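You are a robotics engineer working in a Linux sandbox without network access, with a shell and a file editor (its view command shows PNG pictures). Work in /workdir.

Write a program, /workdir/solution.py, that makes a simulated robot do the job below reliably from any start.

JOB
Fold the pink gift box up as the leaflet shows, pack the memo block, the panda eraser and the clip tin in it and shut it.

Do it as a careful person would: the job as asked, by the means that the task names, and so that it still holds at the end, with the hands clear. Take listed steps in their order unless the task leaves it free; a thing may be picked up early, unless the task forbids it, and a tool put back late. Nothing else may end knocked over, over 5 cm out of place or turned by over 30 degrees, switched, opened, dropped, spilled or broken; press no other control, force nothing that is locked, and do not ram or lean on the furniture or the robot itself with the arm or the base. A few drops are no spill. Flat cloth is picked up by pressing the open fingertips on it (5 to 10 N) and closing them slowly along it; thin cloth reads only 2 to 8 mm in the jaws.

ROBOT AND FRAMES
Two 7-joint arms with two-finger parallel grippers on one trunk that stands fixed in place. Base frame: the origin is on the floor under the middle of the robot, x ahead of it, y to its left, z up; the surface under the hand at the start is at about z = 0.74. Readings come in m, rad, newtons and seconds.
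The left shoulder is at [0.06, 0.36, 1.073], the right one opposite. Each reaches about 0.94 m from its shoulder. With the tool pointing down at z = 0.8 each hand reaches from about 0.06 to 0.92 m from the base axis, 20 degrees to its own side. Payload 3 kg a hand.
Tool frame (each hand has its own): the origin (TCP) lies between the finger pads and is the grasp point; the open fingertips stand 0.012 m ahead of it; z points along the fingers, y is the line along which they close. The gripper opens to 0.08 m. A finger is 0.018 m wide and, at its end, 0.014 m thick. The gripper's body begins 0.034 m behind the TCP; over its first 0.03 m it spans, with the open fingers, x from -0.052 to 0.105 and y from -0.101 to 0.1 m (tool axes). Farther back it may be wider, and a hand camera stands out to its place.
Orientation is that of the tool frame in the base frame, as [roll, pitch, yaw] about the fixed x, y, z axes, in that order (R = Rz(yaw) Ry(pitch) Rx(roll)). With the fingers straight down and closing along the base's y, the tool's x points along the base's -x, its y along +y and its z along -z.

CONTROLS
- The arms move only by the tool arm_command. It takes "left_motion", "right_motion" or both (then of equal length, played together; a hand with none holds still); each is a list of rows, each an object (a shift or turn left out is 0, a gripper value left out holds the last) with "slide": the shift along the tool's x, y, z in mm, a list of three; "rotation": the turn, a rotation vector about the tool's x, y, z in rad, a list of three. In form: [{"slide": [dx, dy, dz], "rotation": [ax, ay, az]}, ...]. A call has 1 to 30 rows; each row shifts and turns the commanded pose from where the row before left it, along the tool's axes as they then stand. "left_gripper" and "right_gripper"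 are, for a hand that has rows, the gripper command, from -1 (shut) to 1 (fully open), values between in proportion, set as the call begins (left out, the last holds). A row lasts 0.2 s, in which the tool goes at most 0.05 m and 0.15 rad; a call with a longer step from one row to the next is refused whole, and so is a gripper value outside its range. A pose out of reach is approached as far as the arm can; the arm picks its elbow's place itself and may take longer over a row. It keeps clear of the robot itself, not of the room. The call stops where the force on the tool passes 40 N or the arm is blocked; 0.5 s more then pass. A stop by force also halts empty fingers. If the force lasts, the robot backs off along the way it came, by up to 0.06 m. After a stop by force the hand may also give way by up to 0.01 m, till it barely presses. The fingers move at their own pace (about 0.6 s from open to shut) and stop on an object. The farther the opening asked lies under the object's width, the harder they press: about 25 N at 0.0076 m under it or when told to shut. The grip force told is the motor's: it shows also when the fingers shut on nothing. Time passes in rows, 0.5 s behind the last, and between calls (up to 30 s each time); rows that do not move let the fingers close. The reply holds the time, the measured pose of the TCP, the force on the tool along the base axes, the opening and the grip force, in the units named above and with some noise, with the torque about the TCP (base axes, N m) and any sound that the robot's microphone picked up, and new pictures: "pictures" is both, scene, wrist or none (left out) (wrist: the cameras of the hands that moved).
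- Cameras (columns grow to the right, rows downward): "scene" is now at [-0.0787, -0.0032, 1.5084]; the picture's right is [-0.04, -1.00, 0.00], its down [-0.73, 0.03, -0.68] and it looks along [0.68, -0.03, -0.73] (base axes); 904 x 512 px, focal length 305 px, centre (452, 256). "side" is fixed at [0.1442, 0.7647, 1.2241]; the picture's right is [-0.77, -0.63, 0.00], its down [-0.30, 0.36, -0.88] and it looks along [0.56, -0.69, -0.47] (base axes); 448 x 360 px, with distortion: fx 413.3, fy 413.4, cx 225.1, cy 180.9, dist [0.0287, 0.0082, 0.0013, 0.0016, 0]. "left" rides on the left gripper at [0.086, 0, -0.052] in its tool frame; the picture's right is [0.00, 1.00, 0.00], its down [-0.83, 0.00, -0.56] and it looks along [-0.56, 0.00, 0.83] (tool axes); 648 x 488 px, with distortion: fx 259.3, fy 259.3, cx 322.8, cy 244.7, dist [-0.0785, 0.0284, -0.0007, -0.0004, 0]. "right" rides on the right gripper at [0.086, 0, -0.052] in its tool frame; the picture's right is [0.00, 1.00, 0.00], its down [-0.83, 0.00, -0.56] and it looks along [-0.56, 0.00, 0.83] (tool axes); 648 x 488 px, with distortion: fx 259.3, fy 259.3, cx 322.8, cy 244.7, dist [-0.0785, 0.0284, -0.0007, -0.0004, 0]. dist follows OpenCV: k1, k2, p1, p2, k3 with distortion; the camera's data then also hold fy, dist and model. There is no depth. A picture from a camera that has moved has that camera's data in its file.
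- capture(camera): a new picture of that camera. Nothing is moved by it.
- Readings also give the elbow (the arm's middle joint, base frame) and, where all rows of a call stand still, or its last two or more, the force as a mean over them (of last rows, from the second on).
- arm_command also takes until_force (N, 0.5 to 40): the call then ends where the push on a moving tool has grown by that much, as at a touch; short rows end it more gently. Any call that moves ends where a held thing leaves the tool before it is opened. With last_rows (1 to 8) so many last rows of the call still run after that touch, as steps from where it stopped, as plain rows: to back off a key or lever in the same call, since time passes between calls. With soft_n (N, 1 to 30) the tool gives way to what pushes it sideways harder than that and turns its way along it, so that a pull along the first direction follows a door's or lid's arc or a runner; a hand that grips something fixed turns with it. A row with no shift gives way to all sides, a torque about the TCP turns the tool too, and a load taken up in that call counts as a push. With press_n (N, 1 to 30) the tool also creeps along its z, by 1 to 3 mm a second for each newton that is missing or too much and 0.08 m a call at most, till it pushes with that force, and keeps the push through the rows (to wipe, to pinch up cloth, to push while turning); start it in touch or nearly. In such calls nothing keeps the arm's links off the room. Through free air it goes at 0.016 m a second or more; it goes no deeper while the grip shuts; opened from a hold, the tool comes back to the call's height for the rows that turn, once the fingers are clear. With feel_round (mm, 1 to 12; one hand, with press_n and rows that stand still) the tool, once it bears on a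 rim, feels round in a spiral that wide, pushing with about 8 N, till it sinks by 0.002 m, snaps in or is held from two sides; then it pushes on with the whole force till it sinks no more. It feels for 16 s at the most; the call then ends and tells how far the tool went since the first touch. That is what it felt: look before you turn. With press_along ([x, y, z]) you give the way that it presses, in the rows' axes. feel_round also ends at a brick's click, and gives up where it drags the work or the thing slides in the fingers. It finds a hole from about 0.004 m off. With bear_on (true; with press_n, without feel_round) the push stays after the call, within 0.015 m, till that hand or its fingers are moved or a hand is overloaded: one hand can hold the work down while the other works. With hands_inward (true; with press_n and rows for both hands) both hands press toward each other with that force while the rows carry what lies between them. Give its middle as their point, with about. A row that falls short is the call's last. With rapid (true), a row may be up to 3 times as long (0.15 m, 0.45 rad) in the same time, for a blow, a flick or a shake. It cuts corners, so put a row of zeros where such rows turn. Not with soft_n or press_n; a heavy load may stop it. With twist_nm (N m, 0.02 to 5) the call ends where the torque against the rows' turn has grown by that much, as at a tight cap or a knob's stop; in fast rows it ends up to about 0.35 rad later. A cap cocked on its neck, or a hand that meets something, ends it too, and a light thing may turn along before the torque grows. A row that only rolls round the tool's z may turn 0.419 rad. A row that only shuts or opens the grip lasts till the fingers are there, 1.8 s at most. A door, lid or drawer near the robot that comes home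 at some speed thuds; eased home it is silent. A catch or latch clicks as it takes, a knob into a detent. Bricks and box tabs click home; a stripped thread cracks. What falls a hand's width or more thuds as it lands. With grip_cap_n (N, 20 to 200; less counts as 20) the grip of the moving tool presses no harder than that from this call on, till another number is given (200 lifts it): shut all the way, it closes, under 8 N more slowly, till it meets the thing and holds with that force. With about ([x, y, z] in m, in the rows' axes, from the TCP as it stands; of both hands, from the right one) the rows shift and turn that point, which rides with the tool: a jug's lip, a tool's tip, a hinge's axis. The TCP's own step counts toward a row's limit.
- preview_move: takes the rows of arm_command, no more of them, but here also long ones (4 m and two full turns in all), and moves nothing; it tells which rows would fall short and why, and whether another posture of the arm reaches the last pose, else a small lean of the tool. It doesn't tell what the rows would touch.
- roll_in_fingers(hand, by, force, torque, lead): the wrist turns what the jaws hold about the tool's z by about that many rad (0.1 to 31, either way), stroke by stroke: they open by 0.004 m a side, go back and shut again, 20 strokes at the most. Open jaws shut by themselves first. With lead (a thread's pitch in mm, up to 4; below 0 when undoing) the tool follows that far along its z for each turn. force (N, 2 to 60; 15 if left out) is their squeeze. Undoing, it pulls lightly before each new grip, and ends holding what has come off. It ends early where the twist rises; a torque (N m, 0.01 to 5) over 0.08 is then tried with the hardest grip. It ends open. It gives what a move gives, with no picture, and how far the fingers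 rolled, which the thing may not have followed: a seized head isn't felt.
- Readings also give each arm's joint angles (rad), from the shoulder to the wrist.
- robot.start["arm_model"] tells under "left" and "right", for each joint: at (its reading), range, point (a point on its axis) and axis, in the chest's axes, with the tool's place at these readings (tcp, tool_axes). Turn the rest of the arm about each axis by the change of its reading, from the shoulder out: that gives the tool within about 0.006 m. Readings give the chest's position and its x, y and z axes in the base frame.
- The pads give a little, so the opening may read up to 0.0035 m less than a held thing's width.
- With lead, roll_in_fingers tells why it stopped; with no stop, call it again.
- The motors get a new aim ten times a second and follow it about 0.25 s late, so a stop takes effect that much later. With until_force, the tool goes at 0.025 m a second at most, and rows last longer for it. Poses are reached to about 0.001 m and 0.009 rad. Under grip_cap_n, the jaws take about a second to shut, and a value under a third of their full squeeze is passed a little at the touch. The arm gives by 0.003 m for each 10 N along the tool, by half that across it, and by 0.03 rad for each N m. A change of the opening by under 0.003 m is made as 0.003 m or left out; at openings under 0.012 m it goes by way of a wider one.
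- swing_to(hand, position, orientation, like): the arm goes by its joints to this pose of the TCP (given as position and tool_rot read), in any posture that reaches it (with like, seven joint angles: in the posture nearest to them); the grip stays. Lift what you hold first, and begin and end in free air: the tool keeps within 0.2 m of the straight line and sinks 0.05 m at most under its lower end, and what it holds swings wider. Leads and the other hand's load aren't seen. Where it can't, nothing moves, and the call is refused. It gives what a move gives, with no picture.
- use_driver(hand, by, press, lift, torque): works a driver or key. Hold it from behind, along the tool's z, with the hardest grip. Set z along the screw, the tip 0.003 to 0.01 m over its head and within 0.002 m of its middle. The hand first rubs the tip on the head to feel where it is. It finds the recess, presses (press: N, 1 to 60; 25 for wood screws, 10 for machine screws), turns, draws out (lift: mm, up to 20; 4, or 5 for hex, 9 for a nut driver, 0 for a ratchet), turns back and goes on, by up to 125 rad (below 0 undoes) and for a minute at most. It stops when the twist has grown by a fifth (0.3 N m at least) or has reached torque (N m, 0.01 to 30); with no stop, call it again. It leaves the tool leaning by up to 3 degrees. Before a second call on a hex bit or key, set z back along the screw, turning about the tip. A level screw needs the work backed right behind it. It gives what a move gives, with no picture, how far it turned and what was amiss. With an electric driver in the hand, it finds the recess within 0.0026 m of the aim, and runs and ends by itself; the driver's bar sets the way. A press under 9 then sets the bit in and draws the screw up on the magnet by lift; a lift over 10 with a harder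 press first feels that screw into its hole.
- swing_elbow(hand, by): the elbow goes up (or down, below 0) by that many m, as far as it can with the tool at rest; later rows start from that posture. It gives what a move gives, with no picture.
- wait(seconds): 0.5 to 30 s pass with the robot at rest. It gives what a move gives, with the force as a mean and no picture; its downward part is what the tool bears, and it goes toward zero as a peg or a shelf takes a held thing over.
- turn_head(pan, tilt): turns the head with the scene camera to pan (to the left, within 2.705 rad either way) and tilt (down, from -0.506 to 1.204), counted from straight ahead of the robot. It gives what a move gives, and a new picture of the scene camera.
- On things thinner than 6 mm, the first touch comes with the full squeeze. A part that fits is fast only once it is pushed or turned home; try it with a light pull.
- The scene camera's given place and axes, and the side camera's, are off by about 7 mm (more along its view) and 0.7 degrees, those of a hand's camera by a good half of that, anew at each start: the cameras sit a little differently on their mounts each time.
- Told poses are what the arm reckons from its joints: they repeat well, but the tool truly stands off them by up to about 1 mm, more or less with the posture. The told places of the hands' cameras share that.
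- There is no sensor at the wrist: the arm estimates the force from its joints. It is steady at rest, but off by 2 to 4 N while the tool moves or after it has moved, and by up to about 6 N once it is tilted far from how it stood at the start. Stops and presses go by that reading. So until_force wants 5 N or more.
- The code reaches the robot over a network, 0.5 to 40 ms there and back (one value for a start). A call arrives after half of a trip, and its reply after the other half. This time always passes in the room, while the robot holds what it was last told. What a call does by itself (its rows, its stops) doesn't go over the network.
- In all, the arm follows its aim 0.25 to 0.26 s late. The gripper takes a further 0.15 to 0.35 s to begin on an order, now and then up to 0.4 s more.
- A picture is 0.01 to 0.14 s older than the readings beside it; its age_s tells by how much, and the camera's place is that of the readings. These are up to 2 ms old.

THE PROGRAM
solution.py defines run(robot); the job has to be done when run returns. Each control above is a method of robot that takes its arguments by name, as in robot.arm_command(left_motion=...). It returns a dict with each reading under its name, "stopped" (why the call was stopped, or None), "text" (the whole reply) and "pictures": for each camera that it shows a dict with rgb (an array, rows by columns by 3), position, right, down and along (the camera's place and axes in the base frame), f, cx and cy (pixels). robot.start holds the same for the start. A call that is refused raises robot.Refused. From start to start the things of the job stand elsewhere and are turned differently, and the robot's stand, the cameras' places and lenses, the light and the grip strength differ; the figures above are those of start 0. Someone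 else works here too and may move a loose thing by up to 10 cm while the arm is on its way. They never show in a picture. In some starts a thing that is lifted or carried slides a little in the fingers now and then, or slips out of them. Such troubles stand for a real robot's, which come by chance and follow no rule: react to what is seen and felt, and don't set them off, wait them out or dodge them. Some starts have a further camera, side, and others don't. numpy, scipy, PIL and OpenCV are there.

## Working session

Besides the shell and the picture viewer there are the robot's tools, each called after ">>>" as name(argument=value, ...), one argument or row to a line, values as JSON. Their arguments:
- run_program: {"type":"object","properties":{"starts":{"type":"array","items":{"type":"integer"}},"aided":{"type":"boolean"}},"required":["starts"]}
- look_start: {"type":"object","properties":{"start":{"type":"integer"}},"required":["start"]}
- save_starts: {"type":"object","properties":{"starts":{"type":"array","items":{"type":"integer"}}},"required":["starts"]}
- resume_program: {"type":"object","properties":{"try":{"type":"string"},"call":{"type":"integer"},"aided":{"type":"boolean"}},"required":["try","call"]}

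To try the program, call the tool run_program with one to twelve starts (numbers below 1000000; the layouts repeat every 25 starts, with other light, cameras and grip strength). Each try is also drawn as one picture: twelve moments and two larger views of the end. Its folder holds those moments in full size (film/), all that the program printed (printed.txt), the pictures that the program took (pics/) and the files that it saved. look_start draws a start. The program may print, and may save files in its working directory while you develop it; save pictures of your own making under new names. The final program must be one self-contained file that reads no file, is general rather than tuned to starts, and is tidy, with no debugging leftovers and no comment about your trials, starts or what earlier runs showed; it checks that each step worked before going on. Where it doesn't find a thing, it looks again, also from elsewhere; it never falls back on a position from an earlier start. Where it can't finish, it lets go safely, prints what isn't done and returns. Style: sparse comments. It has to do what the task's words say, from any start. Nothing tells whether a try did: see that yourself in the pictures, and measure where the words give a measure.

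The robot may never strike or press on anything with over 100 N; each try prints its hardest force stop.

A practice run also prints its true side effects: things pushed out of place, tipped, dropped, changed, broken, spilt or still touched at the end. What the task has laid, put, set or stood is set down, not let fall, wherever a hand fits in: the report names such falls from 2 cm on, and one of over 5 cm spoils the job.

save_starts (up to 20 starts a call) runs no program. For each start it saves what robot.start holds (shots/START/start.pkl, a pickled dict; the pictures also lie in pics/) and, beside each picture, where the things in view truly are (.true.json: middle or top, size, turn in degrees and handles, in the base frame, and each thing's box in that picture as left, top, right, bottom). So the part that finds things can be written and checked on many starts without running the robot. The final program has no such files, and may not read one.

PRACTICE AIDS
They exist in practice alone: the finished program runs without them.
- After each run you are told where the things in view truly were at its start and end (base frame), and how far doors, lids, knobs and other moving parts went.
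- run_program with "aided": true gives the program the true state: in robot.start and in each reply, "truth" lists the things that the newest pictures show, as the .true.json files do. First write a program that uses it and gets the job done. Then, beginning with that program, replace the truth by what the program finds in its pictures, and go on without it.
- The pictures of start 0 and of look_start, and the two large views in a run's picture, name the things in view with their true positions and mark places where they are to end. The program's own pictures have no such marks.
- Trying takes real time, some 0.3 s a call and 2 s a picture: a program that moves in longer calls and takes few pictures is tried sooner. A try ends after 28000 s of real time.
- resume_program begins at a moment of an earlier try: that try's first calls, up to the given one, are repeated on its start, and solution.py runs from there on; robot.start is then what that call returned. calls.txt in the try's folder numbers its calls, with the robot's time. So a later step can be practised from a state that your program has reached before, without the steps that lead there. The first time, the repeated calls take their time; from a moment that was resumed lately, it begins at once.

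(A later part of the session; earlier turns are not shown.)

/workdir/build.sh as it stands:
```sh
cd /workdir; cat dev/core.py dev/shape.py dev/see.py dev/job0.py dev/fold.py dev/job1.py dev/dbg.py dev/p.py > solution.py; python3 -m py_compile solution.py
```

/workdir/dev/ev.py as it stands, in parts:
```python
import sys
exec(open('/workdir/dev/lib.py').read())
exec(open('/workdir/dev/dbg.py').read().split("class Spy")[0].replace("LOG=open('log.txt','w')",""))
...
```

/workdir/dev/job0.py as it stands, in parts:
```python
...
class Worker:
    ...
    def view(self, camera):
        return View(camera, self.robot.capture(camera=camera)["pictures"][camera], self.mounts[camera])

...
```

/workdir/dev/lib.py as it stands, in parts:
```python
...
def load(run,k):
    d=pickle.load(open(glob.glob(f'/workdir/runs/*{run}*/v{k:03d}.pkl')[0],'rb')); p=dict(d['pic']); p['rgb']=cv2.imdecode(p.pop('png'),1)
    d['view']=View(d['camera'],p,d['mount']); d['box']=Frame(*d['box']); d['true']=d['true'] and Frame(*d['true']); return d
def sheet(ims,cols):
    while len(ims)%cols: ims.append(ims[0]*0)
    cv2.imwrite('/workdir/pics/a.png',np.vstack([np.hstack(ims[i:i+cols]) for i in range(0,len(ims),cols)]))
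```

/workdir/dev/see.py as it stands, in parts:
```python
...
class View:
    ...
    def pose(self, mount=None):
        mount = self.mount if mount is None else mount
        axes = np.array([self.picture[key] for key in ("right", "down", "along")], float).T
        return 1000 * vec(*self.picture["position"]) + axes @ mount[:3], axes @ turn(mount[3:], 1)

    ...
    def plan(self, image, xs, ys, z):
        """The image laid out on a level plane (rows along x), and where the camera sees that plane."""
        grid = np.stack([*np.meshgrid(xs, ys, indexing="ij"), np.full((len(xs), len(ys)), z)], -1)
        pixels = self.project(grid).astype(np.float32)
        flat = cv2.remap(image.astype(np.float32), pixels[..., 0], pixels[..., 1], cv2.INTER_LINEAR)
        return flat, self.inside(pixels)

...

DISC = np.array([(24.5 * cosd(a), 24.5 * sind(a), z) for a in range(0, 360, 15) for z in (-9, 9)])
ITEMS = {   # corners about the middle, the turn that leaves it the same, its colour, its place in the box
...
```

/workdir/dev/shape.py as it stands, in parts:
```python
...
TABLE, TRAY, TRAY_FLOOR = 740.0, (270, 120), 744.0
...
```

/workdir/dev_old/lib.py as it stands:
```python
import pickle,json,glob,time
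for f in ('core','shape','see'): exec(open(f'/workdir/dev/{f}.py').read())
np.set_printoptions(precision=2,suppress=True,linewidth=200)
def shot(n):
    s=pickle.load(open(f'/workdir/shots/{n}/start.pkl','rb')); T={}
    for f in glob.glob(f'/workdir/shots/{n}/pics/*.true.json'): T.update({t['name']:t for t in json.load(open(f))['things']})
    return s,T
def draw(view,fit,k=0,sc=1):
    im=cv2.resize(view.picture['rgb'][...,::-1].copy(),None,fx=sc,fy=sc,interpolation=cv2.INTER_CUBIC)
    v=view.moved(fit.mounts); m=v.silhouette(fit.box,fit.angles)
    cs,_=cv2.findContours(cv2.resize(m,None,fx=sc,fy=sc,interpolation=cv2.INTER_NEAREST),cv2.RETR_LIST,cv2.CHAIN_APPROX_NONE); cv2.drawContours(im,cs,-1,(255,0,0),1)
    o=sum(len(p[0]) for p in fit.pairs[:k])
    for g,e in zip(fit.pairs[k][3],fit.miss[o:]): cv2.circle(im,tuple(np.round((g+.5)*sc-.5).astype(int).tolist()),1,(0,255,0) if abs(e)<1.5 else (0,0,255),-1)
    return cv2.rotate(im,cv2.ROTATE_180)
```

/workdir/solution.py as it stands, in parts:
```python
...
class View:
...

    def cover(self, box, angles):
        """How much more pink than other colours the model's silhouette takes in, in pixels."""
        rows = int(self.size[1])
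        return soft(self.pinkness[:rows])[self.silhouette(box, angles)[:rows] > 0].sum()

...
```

```bash
cd /workdir; grep -E "^(FIT|CAL|STAGE|HARD)" runs/041_start37/log.txt | tail -14 | cut -c1-60 | paste - - ; sed -n '/^STAGE fold_front/,$p' runs/041_start37/log.txt | grep -vE "wait|capture" | cut -c1-170 | head -75
```

```text
STAGE fold_ears (-1,) call 104 t=0	FIT v16 right good 55 0.40 at [565.9 254. ] 1.1 doubt [0.3 0
FIT v17 right good 78 0.54 at [564.1 254.1] 0.0 doubt [0.3 0	FIT v18 right good 78 0.50 at [564.4 254.4] -0.1 doubt [0.3 
STAGE fold_front () call 135 t=0	FIT v19 right good 79 0.54 at [563.8 254.3] 0.4 doubt [0.4 0
HARD at call 145	FIT v20 right good 66 0.43 at [569.1 259.1] -1.6 doubt [0.4 
FIT v21 right good 67 0.46 at [569.5 258.7] -1.6 doubt [0.4 	FIT v22 right good 64 0.41 at [572.  259.7] -2.0 doubt [0.4 
HARD at call 207	HARD at call 208
HARD at call 209	HARD at call 210
STAGE fold_front () call 135 t=0
136 l [ 14.8 173.8  28. ] e[-0.   0.3 13.3]  F [ 0 -1 -1] w80 |o2 [4 2 2] -1   
137 l [ 0.6 44.1 24.3]   F [1 0 0] w0/24N |o1 [4 2 2] -1   
138 l [ 0.4 44.4 17.4] e[ 0.4 -0.6  8.7]  F [1 1 2] w0/24N |o1 [4 2 1] -1   TOUCH
139 l [ 0.7 44.5 15.1] e[ 0.3  0.1 -2.3]  F [-5  0 23] w0/24N |o1 [4 2 1] -1   
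140 r [   1.2 -150.4  201. ]   F [0 1 1] w80 |o26 [4 2 1] -1   
FIT v19 right good 79 0.54 at [563.8 254.3] 0.4 doubt [0.4 0.3 0.2] err [-4.6 -1.4] 1.4 
143 r [   1.9 -205.    20.3] e[ 1.9 -0.9  1.6]  F [0 1 1] w0/19N |o27 [5 2 1] -1   
144 r [  -0.3 -203.4   18.1]   F [1 1 2] w0/19N |o26 [5 2 1] -1   
HARD at call 145
145 r [   0.8 -203.8   12.2] e[0.8 0.3 6.5]  F [-1  0  2] w0 |o5 [5 2 1] -1   stopped in row 5 (right hand): the force on the tool passed its limit at 40 N (the readings 
146 r [  -0.3 -204.    12.3]   F [0 1 1] w0 |o6 [5 2 1] -1   
147 r [  -0.4 -196.1   12.2] e[ -0.4 -11.   -0.5]  F [0 0 0] w0 |o3 [5 3 1] -1   TOUCH
148 r [  -0.2 -191.9   12.2]   F [ 0 -2  2] w0 |o2 [5 8 1] -1   
149 r [  -0.4 -186.9   42.8]   F [ 0 -1  0] w0 |o4 [5 9 4] -1 2 iw=4 wt=5 bw=2 fw=8 
150 r [  -0.4 -175.2   70.6] e[-0.4 -2.2  0.4]  F [ 1 -5  0] w0 |o4 [5 9 5] -1 2 iw=9 wt=10 bw=2 fw=18 
151 r [  -1.1 -152.    93.2]   F [0 1 0] w0 |o2 [5 9 1] -1  bw=0 iw=-0 wt=-1 fw=8 
153 r [  -0.  -206.    68.3]   F [-1  0  3] w0 |o1 [5 9 1] -1   
154 l [ 2.5 45.6 41.7] e[ 0.8  1.  26.6]  F [1 0 0] w0/24N |o3 [5 9 1] -1   
155 l [ 10.4 189.8  24.7]   F [ 2  0 -1] w80 |o2 [5 9 1] -1   
156 l [ 10.6 190.8  15.2] e[0.6 0.8 6.5]  F [ 2  1 -1] w80 |o2 [5 9 2] -1   TOUCH
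157 l [ 10.8 190.8  14.8]   F [-5  2 25] w80 |o2 [5 9 2] -1   
158 r [  -1.6 -121.8  200.6] e[-1.6 -1.8  0.6]  F [1 0 2] w80 |o25 [5 9 2] -1   
FIT v20 right good 66 0.43 at [569.1 259.1] -1.6 doubt [0.4 0.4 0.2] err [ 0.  -4.2] -0.2 front=13(None)
161 l [ -1.6 185.4  27.9] e[-0.7 -0.6 13.1]  F [ 1  0 -1] w80 |o2 [0 4 2] 1   
162 l [ 0.9 44.8 24.7]   F [2 0 1] w0/27N |o2 [0 4 2] 1   
163 l [ 0.9 45.6 17.2] e[0.9 0.6 8.5]  F [1 1 2] w0/27N |o3 [0 4 1] 1   TOUCH
164 l [ 1.1 45.5 15.2] e[ 0.2 -0.1 -2. ]  F [-6  0 27] w0/27N |o3 [0 4 1] 1   
165 r [  -1.7 -151.   199.3] e[-1.7 -1.  -0.7]  F [0 0 1] w80 |o27 [1 4 1] 1   
FIT v21 right good 67 0.46 at [569.5 258.7] -1.6 doubt [0.4 0.2 0.2] err [ 0.1 -4.7] 0.0 
168 r [   0.1 -204.5   18.7]   F [0 1 1] w0/27N |o27 [0 4 1] -0   
169 r [   0.9 -204.5   12.4] e[ 0.9 -0.4  6.7]  F [-1  0  1] w0/27N |o27 [0 4 1] -0   TOUCH
170 r [  -1.  -203.7   12.4]   F [-1  0  0] w0/27N |o27 [0 4 1] -0   
171 r [   0.1 -192.4   12.8] e[ 0.1 -7.3 -0.1]  F [ 1 -2  2] w0/27N |o26 [0 4 1] 1   TOUCH
172 r [  -0.3 -191.    12.1] e[-0.3 -3.6  0.7]  F [ -3 -12   5] w0/27N |o26 [0 5 1] 1   
173 r [   0.2 -183.4   42.7]   F [ 2 -2  0] w0/27N |o26 [1 5 1] 1  iw=3 wt=4 fw=22 
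174 r [  -0.4 -169.2   70.4]   F [ 0 -2  1] w0/27N |o26 [1 5 1] 1  iw=6 wt=8 fw=33 
175 r [  -0.5 -148.3   92.3]   F [ 0 -1  1] w0/28N |o26 [1 5 1] 1  fw=49 
177 r [  -0.1 -204.6   68.6]   F [0 2 2] w0/27N |o26 [1 5 1] 1  iw=1 wt=0 fw=21 
178 l [-0.2 46.3 29.4] e[-0.9  0.4 14.2]  F [ 1  0 -1] w0/27N |o3 [0 5 1] 1   
179 l [ 10.6 189.2  23.1]   F [1 0 0] w80 |o2 [0 5 1] 1   
180 l [ 10.5 189.1  15.2] e[ 0.5 -0.9  6.5]  F [2 1 0] w80 |o3 [1 5 2] 1   TOUCH
181 l [ 10.6 189.1  14.9]   F [-8 -1 26] w80 |o3 [1 5 2] 1   
182 r [  -1.2 -120.1  200.1]   F [1 2 0] w80 |o26 [1 5 2] 1   
FIT v22 right good 64 0.41 at [572.  259.7] -2.0 doubt [0.4 0.5 0.2] err [ 1.1 -3.8] -0.6 front=24(None)
185 r [  -0.6 -225.3   32.6]   F [0 0 3] w48 |o28 [-1  4  2] 1   
186 r [  -0.6 -213.7   32.2] e[ -0.6 -22.6   0.5]  F [0 0 3] w48 |o26 [0 4 2] 1   TOUCH
187 r [   0.7 -194.2   62.6]   F [-1 -3  3] w48 |o25 [0 4 2] 1  iw=3 wt=4 fw=37 
188 r [   0.1 -158.2   89.7]   F [-1 -2  3] w48 |o25 [0 4 1] 1  iw=7 wt=8 fw=59 
189 r [   0.1 -113.9   97.8]   F [-1 -2  3] w48 |o28 [0 4 1] 1  iw=6 fw=87 
190 r [  0.4 -90.4  93.2]   F [-2 -5  5] w47 |o28 [1 5 2] 1 1 iw=12 wt=21 fw=95 lfe=124 rfe=130 
191 r [  0.2 -74.8  78.2]   F [-1 -5  6] w47 |o28 [1 5 1] 1  wt=45 fw=100 lfe=134 rfe=148 
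193 r [  -0.2 -162.5  117.8]   F [0 2 1] w48 |o28 [1 5 2] 1  iw=1 wt=22 fw=55 lfe=91 
194 r [   0.1 -114.6  117.6]   F [-1  0  1] w0/24N |o27 [1 5 2] 1  rfe=91 
195 r [  0.5 -84.8 104.5] e[ 0.5 -0.   3. ]  F [-2 -2  7] w0/24N |o27 [1 5 2] 1  iw=10 wt=43 
196 r [  0.3 -60.6  84. ] e[0.3 0.1 1.9]  F [-2  1  6] w0/24N |o27 [1 5 2] 1  iw=12 wt=83 fw=49 
197 r [  0.3 -52.8  69.2] e[0.3 1.7 4.4]  F [-3  2  8] w0/24N |o27 [1 5 1] 1  wt=101 lfe=107 rfe=105 
199 r [  0.3 -89.1 115.3]   F [0 1 1] w0/24N |o26 [1 5 2] 1  iw=2 wt=58 fw=47 lfe=91 rfe=91 
200 r [   0.8 -148.2   91.8]   F [-1  1  2] w48 |o27 [1 5 2] 1   
201 r [   0.6 -102.8   87.8]   F [ 0 -1  2] w48 |o27 [1 5 2] 1  wt=70 fw=68 
202 r [  0.2 -76.2  71.1]   F [-2  1  6] w48 |o27 [1 5 1] 1  wt=78 iw=6 fw=87 lfe=104 rfe=103 
203 r [  0.7 -70.9  65.5] e[ 0.7 -1.4  2.8]  F [-4 -5  9] w48 |o26 [1 5 1] 1  iw=9 fw=91 lfe=110 rfe=108 
204 r [  1.9 -68.1  61.2] e[1.9 0.4 6.5]  F [-4 -4 15] w48 |o26 [1 5 1] 1  wt=85 rfe=110 
205 r [  2.3 -64.4  58.6] e[2.3 0.1 9.9]  F [-4 -5 20] w39 |o25 [1 5 1] 1  wt=92 iw=10 fw=88 rfe=105 lfe=106 rs=92 ls=92 
206 r [  2.3 -62.7  57.3] e[ 2.3  2.8 21.6] ea2 F [-10  -8  39] w35 |o24 [1 5 1] 1  wt=90 iw=14 
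HARD at call 207
207 r [  4.1 -62.3  58.2] e[ 4.1  5.7 40.5] ea2 F [-1  0  6] w45 |o3 [3 7 1] 1  iw=10 fw=91 rfe=104 lfe=104 stopped in row 2 (right hand): the force on the tool passed it
HARD at call 208
208 r [  7.2 -61.7  64.5] e[ 7.2 11.3 46.8] ea2 F [ 0 -1  6] w10 |o4 [ 4 19  1] 1  wt=85 iw=4 rfe=96 lfe=96 rbe=90 lbe=91 stopped in row 12 (right hand): the force on the
HARD at call 209
209 r [  8.8 -62.5  64.6] e[ 8.8 10.5 46.9] ea2 F [ 0 -1  7] w0 |o3 [ 6 21  2] 1  wt=90 iw=5 fw=82 rfe=89 lfe=89 stopped in row 15 (right hand): the force on the tool pas
HARD at call 210
```

```bash
cd /workdir; sed -n '/^FIT v22/,$p' runs/041_start27/log.txt | grep -vE "wait|capture" | cut -c1-190 | sed -n '9,40p'; echo; sed -n '/^FIT v23/,$p' runs/041_start46/log.txt | grep -vE "wait|capture" | cut -c1-190 | sed -n '7,40p'
```

```text
179 r [   0.1 -162.8  117.4]   F [0 1 1] w48 |o26 [-1  2  2] 1  iw=1 wt=28 fw=52 lfe=92 
180 r [   0.4 -113.8  117.3]   F [ 1 -1  1] w0/23N |o26 [-1  2  2] 1  rfe=90 
181 r [  0.4 -84.2 103.2] e[0.4 0.5 1.7]  F [ 0 -3  6] w0/24N |o26 [-1  2  1] 1  iw=8 wt=48 
182 r [ -0.  -59.7  83.1]   F [ 0 -2  6] w0/24N |o26 [-1  2  2] 1  iw=11 wt=85 fw=49 
183 r [ -0.2 -53.   67.6] e[-0.2  1.4  2.8]  F [0 2 7] w0/23N |o26 [-1  2  1] 1  wt=104 fw=47 rfe=99 lfe=104 rs=86 ls=85 
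185 r [  0.4 -88.6 115.2]   F [ 1  0 -1] w0/23N |o26 [-1  2  2] 1  iw=1 wt=59 fw=46 lfe=92 rfe=90 
186 r [   0.7 -147.8   91.4]   F [ 0 -1  1] w48 |o26 [-1  2  2] 1   
187 r [  -0.2 -102.8   87. ]   F [ 1 -3  2] w48 |o26 [-1  2  1] 1  wt=72 fw=68 
188 r [  0.  -76.3  70.6]   F [ 2 -4  4] w48 |o26 [-1  2  1] 1  wt=79 iw=5 fw=88 lfe=100 rfe=97 
189 r [  0.8 -70.1  64.1]   F [ 0 -5  6] w48 |o26 [-1  2  1] 1  wt=83 iw=8 fw=91 rfe=100 lfe=102 rs=88 
190 r [  1.4 -68.9  59.4] e[ 1.4 -0.4  4.7]  F [-1 -5 11] w48 |o25 [-1  2  1] 1  wt=86 iw=13 rs=90 ls=90 
191 r [  1.8 -64.3  54.5] e[1.8 0.2 5.8]  F [ 0 -6 14] w39 |o25 [-1  2  1] 1  wt=94 iw=14 fw=88 rfe=95 lfe=97 rs=91 ls=92 
192 r [  0.8 -64.6  37.6] e[0.8 0.9 1.9]  F [1 1 7] w36 |o26 [-1  2  1] 1  iw=37 wt=98 fw=89 rfe=91 lfe=91 rs=90 
193 r [  0.1 -66.7  17.5]   F [0 2 3] w30 |o26 [-1  2  1] 1  iw=57 lfe=90 
194 r [  0.4 -69.7  17.6] e[ 0.4  3.3 -0.1]  F [2 8 2] w23/31N |o26 [-1  2  2] 1  iw=73 wt=89 lfe=90 rfe=90 ls=91 
195 r [  0.4 -69.8  17.6] e[ 0.4  3.2 -0.1]  F [1 8 2] w23/31N |o26 [-1  2  2] 1  iw=74 
196 r [ -0.9 -72.2  18.3] e[-0.9  3.  -2.1]  F [ 2 10 -3] w21/31N |o27 [-1  1  3] 1 1 iw=79 l=5 wt=85 bw=-6 
198 r [ -1.  -75.6  19. ] e[-1.   1.6 -1.9]  F [ 1  8 -2] w16/31N |o27 [-1  1  3] 1 1 iw=94 wt=76 
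HARD at call 200
200 r [ -1.3 -79.   18.7] e[-1.3  1.4 -2.2] ea2 F [1 2 2] w12/31N |o6 [-1  0  5] -0 3 fw=90 iw=106 wt=74 bw=-8 lf=1 stopped in row 4 (left hand): the force on the tool passed its limit at 40
202 r [  0.1 -81.4  19.3]   F [-1  5 -5] w14/31N |o10 [ 1 -1  7] 1 4 iw=108 l=6 wt=73 bw=-12 
204 r [  0.8 -78.7  18.7]   F [ 0 -4  0] w9/32N |o4 [1 0 2] 1  iw=99 l=0 wt=82 bw=-0 heard: click, click
206 r [  0.7 -70.   19.8]   F [ 0 -1  1] w79 |o4 [0 1 2] 1  iw=97 
207 r [ -0.  -72.1 110.6] e[-0.  -2.1  0.6]  F [1 0 0] w79 |o3 [0 1 2] 1   
208 r [   0.1 -123.9  199.2] e[ 0.1 -3.9 -0.8]  F [0 0 0] w79 |o3 [0 1 2] 1   
209 r [  -0.3 -119.4  200.1]   F [ 1 -1  0] w79 |o4 [0 1 2] 1   
FIT v23 right good 90 0.64 at [567.8 191.9] -5.5 doubt [0.4 0.2 0.2] err [-0.1 -0.8] -0.2 front=86(89.5)

166 r [  0.3 -90.1  92.5]   F [ 0 -4  2] w48 |o27 [2 2 2] -0 1 iw=12 wt=20 fw=97 lfe=129 rfe=139 
167 r [  0.4 -75.1  77.2]   F [-2 -5  3] w47 |o28 [2 2 2] -0  wt=46 fw=102 lfe=140 rfe=149 
169 r [   0.1 -162.9  116.9]   F [-1  1  0] w48 |o27 [2 2 2] -0  iw=1 wt=22 fw=56 lfe=92 
170 r [   0.1 -113.8  116.7]   F [-1  1 -1] w0/31N |o27 [2 2 2] -0  rfe=92 
171 r [ -0.  -83.9 104.2] e[-0.   0.8  2.7]  F [-2 -1  5] w0/30N |o27 [2 2 1] -0  iw=11 wt=47 
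172 r [  0.  -59.6  83.6]   F [-3  0  3] w0/31N |o27 [2 2 1] -0  wt=82 fw=54 ls=69 
173 r [  0.1 -52.6  68.1] e[0.1 1.9 3.3]  F [-2  0  6] w0/30N |o27 [2 2 1] -0  wt=100 lfe=109 rfe=108 ls=84 
175 r [  0.3 -88.8 114.8]   F [0 0 1] w0/30N |o27 [2 2 2] -0  iw=1 wt=58 fw=50 lfe=92 rfe=92 
176 r [  -0.1 -147.4   90.7]   F [0 0 0] w48 |o27 [2 2 2] -0   
177 r [   0.3 -102.8   86.7]   F [ 1  0 -1] w48 |o27 [2 2 2] -0  iw=2 wt=70 fw=70 
178 r [  0.5 -76.8  69.8]   F [-1 -1  2] w48 |o26 [2 2 1] -0  wt=77 iw=6 fw=90 lfe=101 rfe=100 
179 r [  1.9 -70.7  64.7] e[ 1.9 -1.2  2. ]  F [ 0 -4  5] w47 |o26 [2 2 1] -0  wt=82 iw=9 fw=91 lfe=102 rfe=101 ls=88 
180 r [  2.4 -68.9  60.3] e[ 2.4 -0.4  5.6]  F [-1 -5 11] w47 |o26 [2 2 1] -0  wt=84 iw=14 ls=90 
181 r [  2.6 -64.1  53.5] e[2.6 0.4 4.8]  F [ 1 -1  9] w40 |o26 [2 2 1] -0  wt=94 iw=16 fw=90 rfe=97 lfe=98 rs=92 ls=92 
182 r [  1.5 -64.7  37.4] e[1.5 0.8 1.7]  F [1 3 5] w36 |o26 [2 2 1] -0  iw=37 wt=99 lfe=93 rfe=93 
183 r [  0.8 -67.3  17.6]   F [1 3 4] w31 |o26 [2 2 1] -0  iw=59 wt=97 lfe=92 rfe=92 
184 r [  0.4 -69.7  17.9] e[0.4 3.3 0.2]  F [3 9 1] w23/40N |o28 [2 2 2] -0  iw=74 fw=89 wt=89 lfe=90 rfe=90 ls=90 
185 r [  0.4 -69.8  17.9] e[0.4 3.2 0.2]  F [2 9 0] w23/40N |o26 [2 2 2] -0  iw=75 
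186 r [ -0.7 -72.   18.5] e[-0.7  3.1 -1.9]  F [ 3 13 -3] w21/40N |o28 [1 1 4] -0 2 iw=80 l=5 wt=84 bw=-7 
188 r [ -0.7 -75.6  19.3] e[-0.7  1.6 -1.6]  F [ 0  8 -2] w15/40N |o27 [1 1 4] -0 2 iw=97 l=6 wt=74 bw=-8 
190 r [ -0.9 -78.   19.5] e[-0.9  2.3 -1.4] ea2 F [ 2 11 -1] w12/41N |o26 [1 1 5] -0 2 fw=90 iw=111 l=8 wt=70 bw=-11 
192 r [ -1.2 -78.9  19.2] e[-1.2  3.5 -1.5] ea2 F [ 0 14 -2] w13/40N |o28 [1 1 5] -0 3 iw=112 l=9 wt=68 bw=-12 
194 r [ -0.2 -78.5  18.7]   F [-2  2  3] w9/40N |o27 [3 0 1] -0  iw=98 l=0 wt=83 bw=-0 heard: click, click
196 r [  0.5 -71.1  18.7]   F [ 0 -1  2] w80 |o26 [3 0 1] -0  iw=95 wt=84 
197 r [  0.1 -70.6 108.4] e[ 0.1 -0.6 -1.6]  F [ 0  1 -1] w80 |o26 [3 0 2] -0   
198 r [   0.5 -119.9  198.6]   F [ 0  1 -1] w80 |o27 [3 0 2] -0   
FIT v24 right good 88 0.61 at [579.9 238.8] -2.9 doubt [0.4 0.2 0.2] err [-1.1  1.1] -0.1 front=86(89.5)
```

```bash
cd /workdir; sed -n '/^FIT v13/,/^FIT v21/p' runs/041_start46/log.txt | grep -E "[lr]s=|[lr][fb]e=|STAGE" | sed -E 's/\|o[0-9]+ \[[^]]*\]//; s/ +/ /g' | cut -c1-130
```

```text
76 l [-111.9 -0. 52.1] e[-1.6 -0. -0.4] F [-3 0 -2] w0/31N -0 2 iw=1 ls=80 wt=1 bw=-1 
77 l [-69.7 0.7 36.8] e[-2.9 0.7 4.7] F [-16 4 16] w0/30N -1 ls=140 wt=-0 lfe=-5 lbe=-5 bw=0 
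78 wait ls=146 lfe=-22 lbe=-23
79 l [-126.7 0. 51.7] F [ 3 -1 1] w0/31N -1 ls=85 lfe=-8 lbe=-8 
81 l [111.4 0.5 52.6] F [ 5 1 -1] w0/30N -0 2 rs=86 wt=1 fw=1 bw=-1 
82 l [72.9 0.9 40.2] e[6.2 0.9 8.1] F [15 4 14] w0/31N 1 rs=140 wt=-0 fw=-0 rfe=-5 rbe=-5 bw=0 
83 wait rs=146 rfe=-24 rbe=-24
84 l [126.4 -0.7 52.2] F [1 0 0] w0/31N 1 rs=85 rfe=-8 rbe=-8 
STAGE fold_ears (1,) call 87 t=0
89 l [ 93.3 106.7 41.6] F [3 2 0] w34 0 rbe=57 rs=92 
90 l [87.1 66.1 41.2] F [0 2 0] w34 0 rbe=135 rs=86 
91 l [84.3 48.8 42. ] F [ 2 1 -2] w20 0 rbe=156 rs=88 
93 l [87.5 98.3 41.9] F [ 2 0 -1] w34 0 rbe=92 rs=80 
95 l [-91.9 107.7 42.1] F [-1 4 3] w34 -1 lbe=55 bw=-2 ls=94 l=1 
96 l [-85.4 66.6 41.8] F [4 1 0] w34 -1 lbe=134 ls=86 bw=-0 l=0 
97 l [-83. 48.9 41.2] F [ 1 2 -1] w20 -1 lbe=157 ls=88 
99 l [-85.5 99. 42. ] F [ 2 -1 -2] w34 -1 lbe=92 ls=80 
STAGE fold_ears (-1,) call 108 t=0
123 r [ 93.4 -107.6 41.9] F [ 1 -1 0] w34 -0 rfe=59 rs=91 
124 r [ 86.9 -67.4 42.1] F [0 1 0] w34 -0 rfe=132 rs=83 
125 r [ 83.9 -50. 42.3] F [ 0 -1 -1] w20 -0 rfe=156 rs=90 
127 r [ 86.2 -98.6 42.3] F [ 0 0 -1] w34 -0 rfe=92 rs=80 
129 r [ -92.3 -107.7 41.8] F [-1 0 -1] w34 -0 lfe=59 ls=90 
130 r [-85.6 -68.1 42.2] F [ 0 -1 0] w34 -0 lfe=132 ls=84 
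131 r [-82.8 -49.6 42.6] F [-2 -1 -1] w20 -0 lfe=157 ls=89 
133 r [-86.5 -99.7 42.7] F [-1 0 -1] w34 -0 lfe=92 ls=79 
```

```bash
cd /workdir; cat > dev/t7.py <<'E'
exec(open('/workdir/dev/lib.py').read())
ims=[]
for s,e in ((27,448),(32,354),(37,468),(41,494),(44,412),(46,480)):
    d=load('041_start%d'%s,2); v=d['view']; c=v.pose()[0]
    xs,ys=np.arange(700,250,-1.5),np.arange(c[1]+100,c[1]-400,-1.5)
    im,seen=v.plan(v.picture['rgb'],xs,ys,740); im=(im*seen[...,None]).astype(np.uint8)[...,::-1].copy()
    cv2.line(im,(0,int((700-e)/1.5)),(25,int((700-e)/1.5)),(0,0,255)); cv2.putText(im,'%d cam x %d'%(s,c[0]),(3,14),0,.5,(255,0,0),1); ims.append(im)
sheet(ims,3)
E
python3 dev/t7.py
```

```text
(no output)
```

View /workdir/pics/a.png

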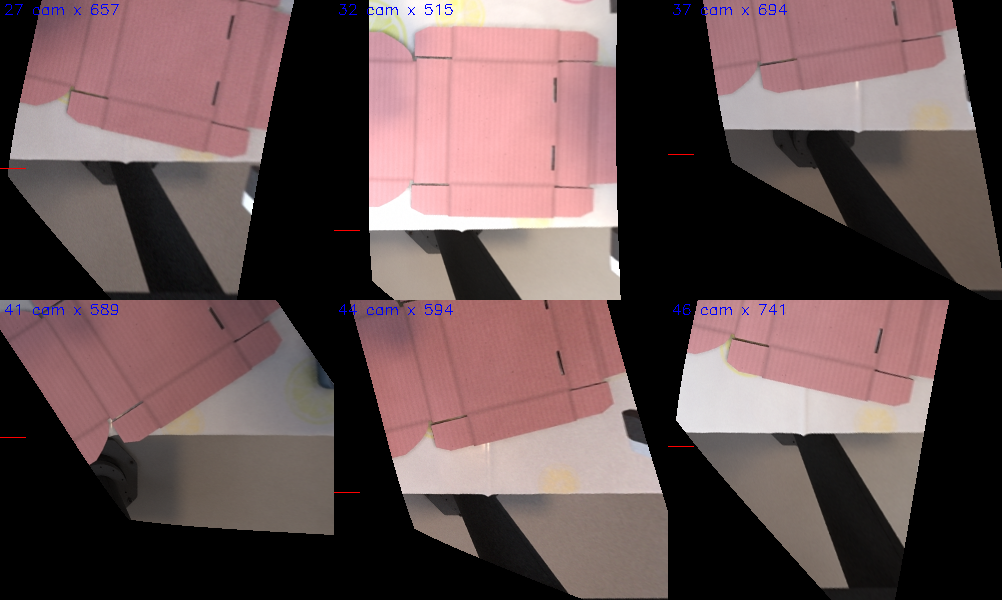

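```bash
cd /workdir; python3 - <<'E'
s=open('dev/see.py').read()
s=s.replace('''DISC = np''','''def search_edge(view, box):
    """The x of the table's front edge, where the bright cloth ends, or None."""
    xs, ys = np.arange(250, box.origin[0] + 20, 2.0), box.origin[1] + np.arange(-450, 400, 4.0)
    (light, seen), pinkness = view.plan(view.light, xs, ys, TABLE), view.plan(view.pinkness, xs, ys, TABLE)[0]
    bare = seen & (pinkness < 0)
    votes = (bare[6:] & bare[:-6] & (light[6:] > -0.4) & (light[6:] - light[:-6] > 0.15)).sum(1)
    if votes.max(initial=0) < 20:
        return None
    last = np.flatnonzero(votes >= 0.7 * votes.max())[-1]
    return xs[last + 1]


DISC = np''')
a=s.index("    def cover(") if "    def cover(" in s else None
print(a)
open('dev/see.py','w').write(s)
E
cat > dev/t7.py <<'E'
exec(open('/workdir/dev/lib.py').read())
for s,e in ((27,460),(32,354),(37,504),(41,496),(44,409),(46,500)):
    print(s,e,[search_edge(d['view'],d['box']) for d in (load('041_start%d'%s,k) for k in range(2,15))])
E
python3 dev/t7.py; sed -n '/def outline/,/^class Fit/p' dev/see.py | head -5; grep -n "silhouette" dev/*.py
```

```text
None
27 460 [np.float64(460.0), np.float64(460.0), np.float64(452.0), None, None, None, None, None, np.float64(454.0), np.float64(462.0), np.float64(450.0), np.float64(452.0), np.float64(440.0)]
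32 354 [np.float64(358.0), np.float64(358.0), np.float64(358.0), np.float64(354.0), np.float64(354.0), None, np.float64(362.0), np.float64(354.0), np.float64(358.0), np.float64(356.0), np.float64(352.0), np.float64(356.0), np.float64(356.0)]
37 504 [np.float64(506.0), np.float64(508.0), None, None, None, np.float64(504.0), None, np.float64(498.0), np.float64(506.0), None, None, None, None]
41 496 [np.float64(496.0), np.float64(498.0), None, None, None, np.float64(498.0), None, np.float64(502.0), np.float64(510.0), None, None, None, None]
44 409 [np.float64(412.0), np.float64(412.0), np.float64(410.0), np.float64(410.0), np.float64(410.0), np.float64(410.0), np.float64(410.0), np.float64(410.0), np.float64(402.0), np.float64(410.0), None, np.float64(410.0), np.float64(408.0)]
46 500 [np.float64(502.0), np.float64(504.0), None, None, None, np.float64(500.0), None, np.float64(496.0), np.float64(506.0), None, None, None, None]
    def outline(self, box, angles, reach, among=True):
        """Pairs the model's edges that show with the nearest step from pink to not pink."""
        places = folded(angles)
        eyes = {name: rot.T @ (box.into(self.pose()[0]) - shift) for name, (rot, shift) in places.items()}
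        eye = np.array([eyes[name] for name in EDGE_NAMES])
```

```bash
cd /workdir; cut -c1-150 runs/040_start0/printed.txt | sed -E 's/ +/ /g'
```

```text
frame [546.2 114.2] 0.7 5 t=433
1 l [ -0.1 259.5 76.5] F [2 0 0] w0/20N |o18 [0 0 2] 0 wt=80 fw=90 iw=99 lfe=90 l=10 lf=56 llw=88 rlw=88 rs=89 ls=89 bw=34 lbe=91 
2 l [ -0.1 97.9 181.8] F [ 2 2 -2] w0/20N |o18 [0 0 2] 0 l=18 bw=77 
3 l [ -0.3 16.4 156.4] F [2 1 1] w0/19N |o18 [0 0 2] 0 l=37 bw=90 
4 r [ 0. -85.8 80.3] e[-1.3 -0.5 17.1] F [ 1 0 -1] w60 |o2 [ 1 -9 1] 0 l=34 
5 r [ 0.8 -170.6 109.6] F [ 1 -1 -1] w40 |o1 [ 1 -20 1] 0 l=30 
6 l [ 0.3 -29.6 99.2] F [1 1 1] w0/20N |o2 [ -1 -32 1] 0 l=67 
 snap rbe=91
frame [546.2 82.2] 0.7 5 t=449
7 r [ -0.4 -53.5 136.2] F [ 0 -1 0] w40 |o2 [ 0 -1 1] -1 
8 r [ 0.3 -54.1 109.2] F [0 0 0] w40 |o2 [0 0 1] -1 l=72 
9 l [ 0.5 2.3 149.5] F [ 0 1 -1] w0/19N |o1 [0 0 1] -1 
10 l [ 0. 70.1 82.2] F [1 1 0] w80 |o1 [0 0 1] -1 
11 l [-0.1 64.4 68.5] F [0 1 0] w80 |o1 [0 0 1] -1 
 snap 
12 r [ 0.9 -90.3 109.5] F [0 0 0] w40 |o1 [ 0 -2 1] 0 bw=89 l=67 
13 r [ 0.6 -85.7 83.2] F [1 0 1] w40 |o2 [1 8 1] -1 lf=62 l=75 bw=88 
14 r [ 0.7 -81.1 79.6] F [ 2 -2 1] w40 |o3 [ 1 10 1] -1 lf=72 l=76 bw=87 
15 r [ 0.9 -75.5 77.3] F [ 1 -3 1] w40 |o4 [ 1 10 1] -1 lf=84 l=78 bw=86 
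16 r [ 0.6 -73.8 76.7] F [ 1 -4 1] w40 |o4 [ 1 10 1] 0 lf=89 lbe=89 rbe=89 
 snap 
17 r [ 0.4 -74.3 74.7] F [ 1 -3 2] w40 |o4 [ 1 10 1] 0 
18 l [ 0. 63.9 67.3] F [ 0 5 -2] w80 |o4 [1 9 2] 0 lf=91 
19 r [ 0.4 -74.8 70.6] F [ 1 -4 1] w40 |o5 [ 1 10 2] 0 lf=92 
20 l [ 0.4 62.5 66.3] F [ 1 5 -2] w80 |o4 [1 9 2] 0 l=80 
21 r [ -0.1 -75.3 66.9] F [ 2 -3 1] w40 |o5 [1 9 2] 0 
22 l [ 0.1 61.3 65.8] F [ 0 5 -2] w80 |o3 [1 9 2] 0 l=81 
23 r [ 0.6 -75.6 64.8] e[ 0.6 -0.4 3. ] F [ 1 -3 7] w40 |o4 [1 9 2] 0 
24 l [ 0.2 60.4 65.1] F [-1 4 1] w80 |o8 [1 9 1] 0 lf=93 bw=87 
 snap 
25 r [ 0.8 -161.1 110.3] F [ 0 1 -1] w40 |o3 [1 8 1] 0 l=83 bw=86 lf=92 
26 l [ 0.1 57.6 61.5] F [0 1 0] w80 |o1 [1 7 1] 0 l=88 lf=90 
27 l [ 0.1 56.3 58.5] F [1 1 1] w80 |o1 [1 7 1] 0 l=92 bw=87 lf=87 
28 l [ 0.3 55.2 57.6] F [1 2 1] w80 |o1 [1 7 1] -1 l=94 ls=89 rs=89 lf=86 
29 l [ 0.5 54.8 58.2] e[0.5 0.4 2.7] F [0 2 4] w80 |o1 [1 7 1] -1 lbe=90 wt=81 lf=85 
 wait 
 snap 
30 l [-0.1 59.6 63.3] F [1 1 0] w80 |o1 [1 6 1] -1 
31 l [-0.4 60.3 72.7] F [ 1 1 -1] w80 |o1 [1 6 1] -1 
32 l [ -0.7 59.8 157.9] F [ 1 0 -2] w80 |o1 [1 6 1] -1 
 wait 
 wait 
 snap 
```

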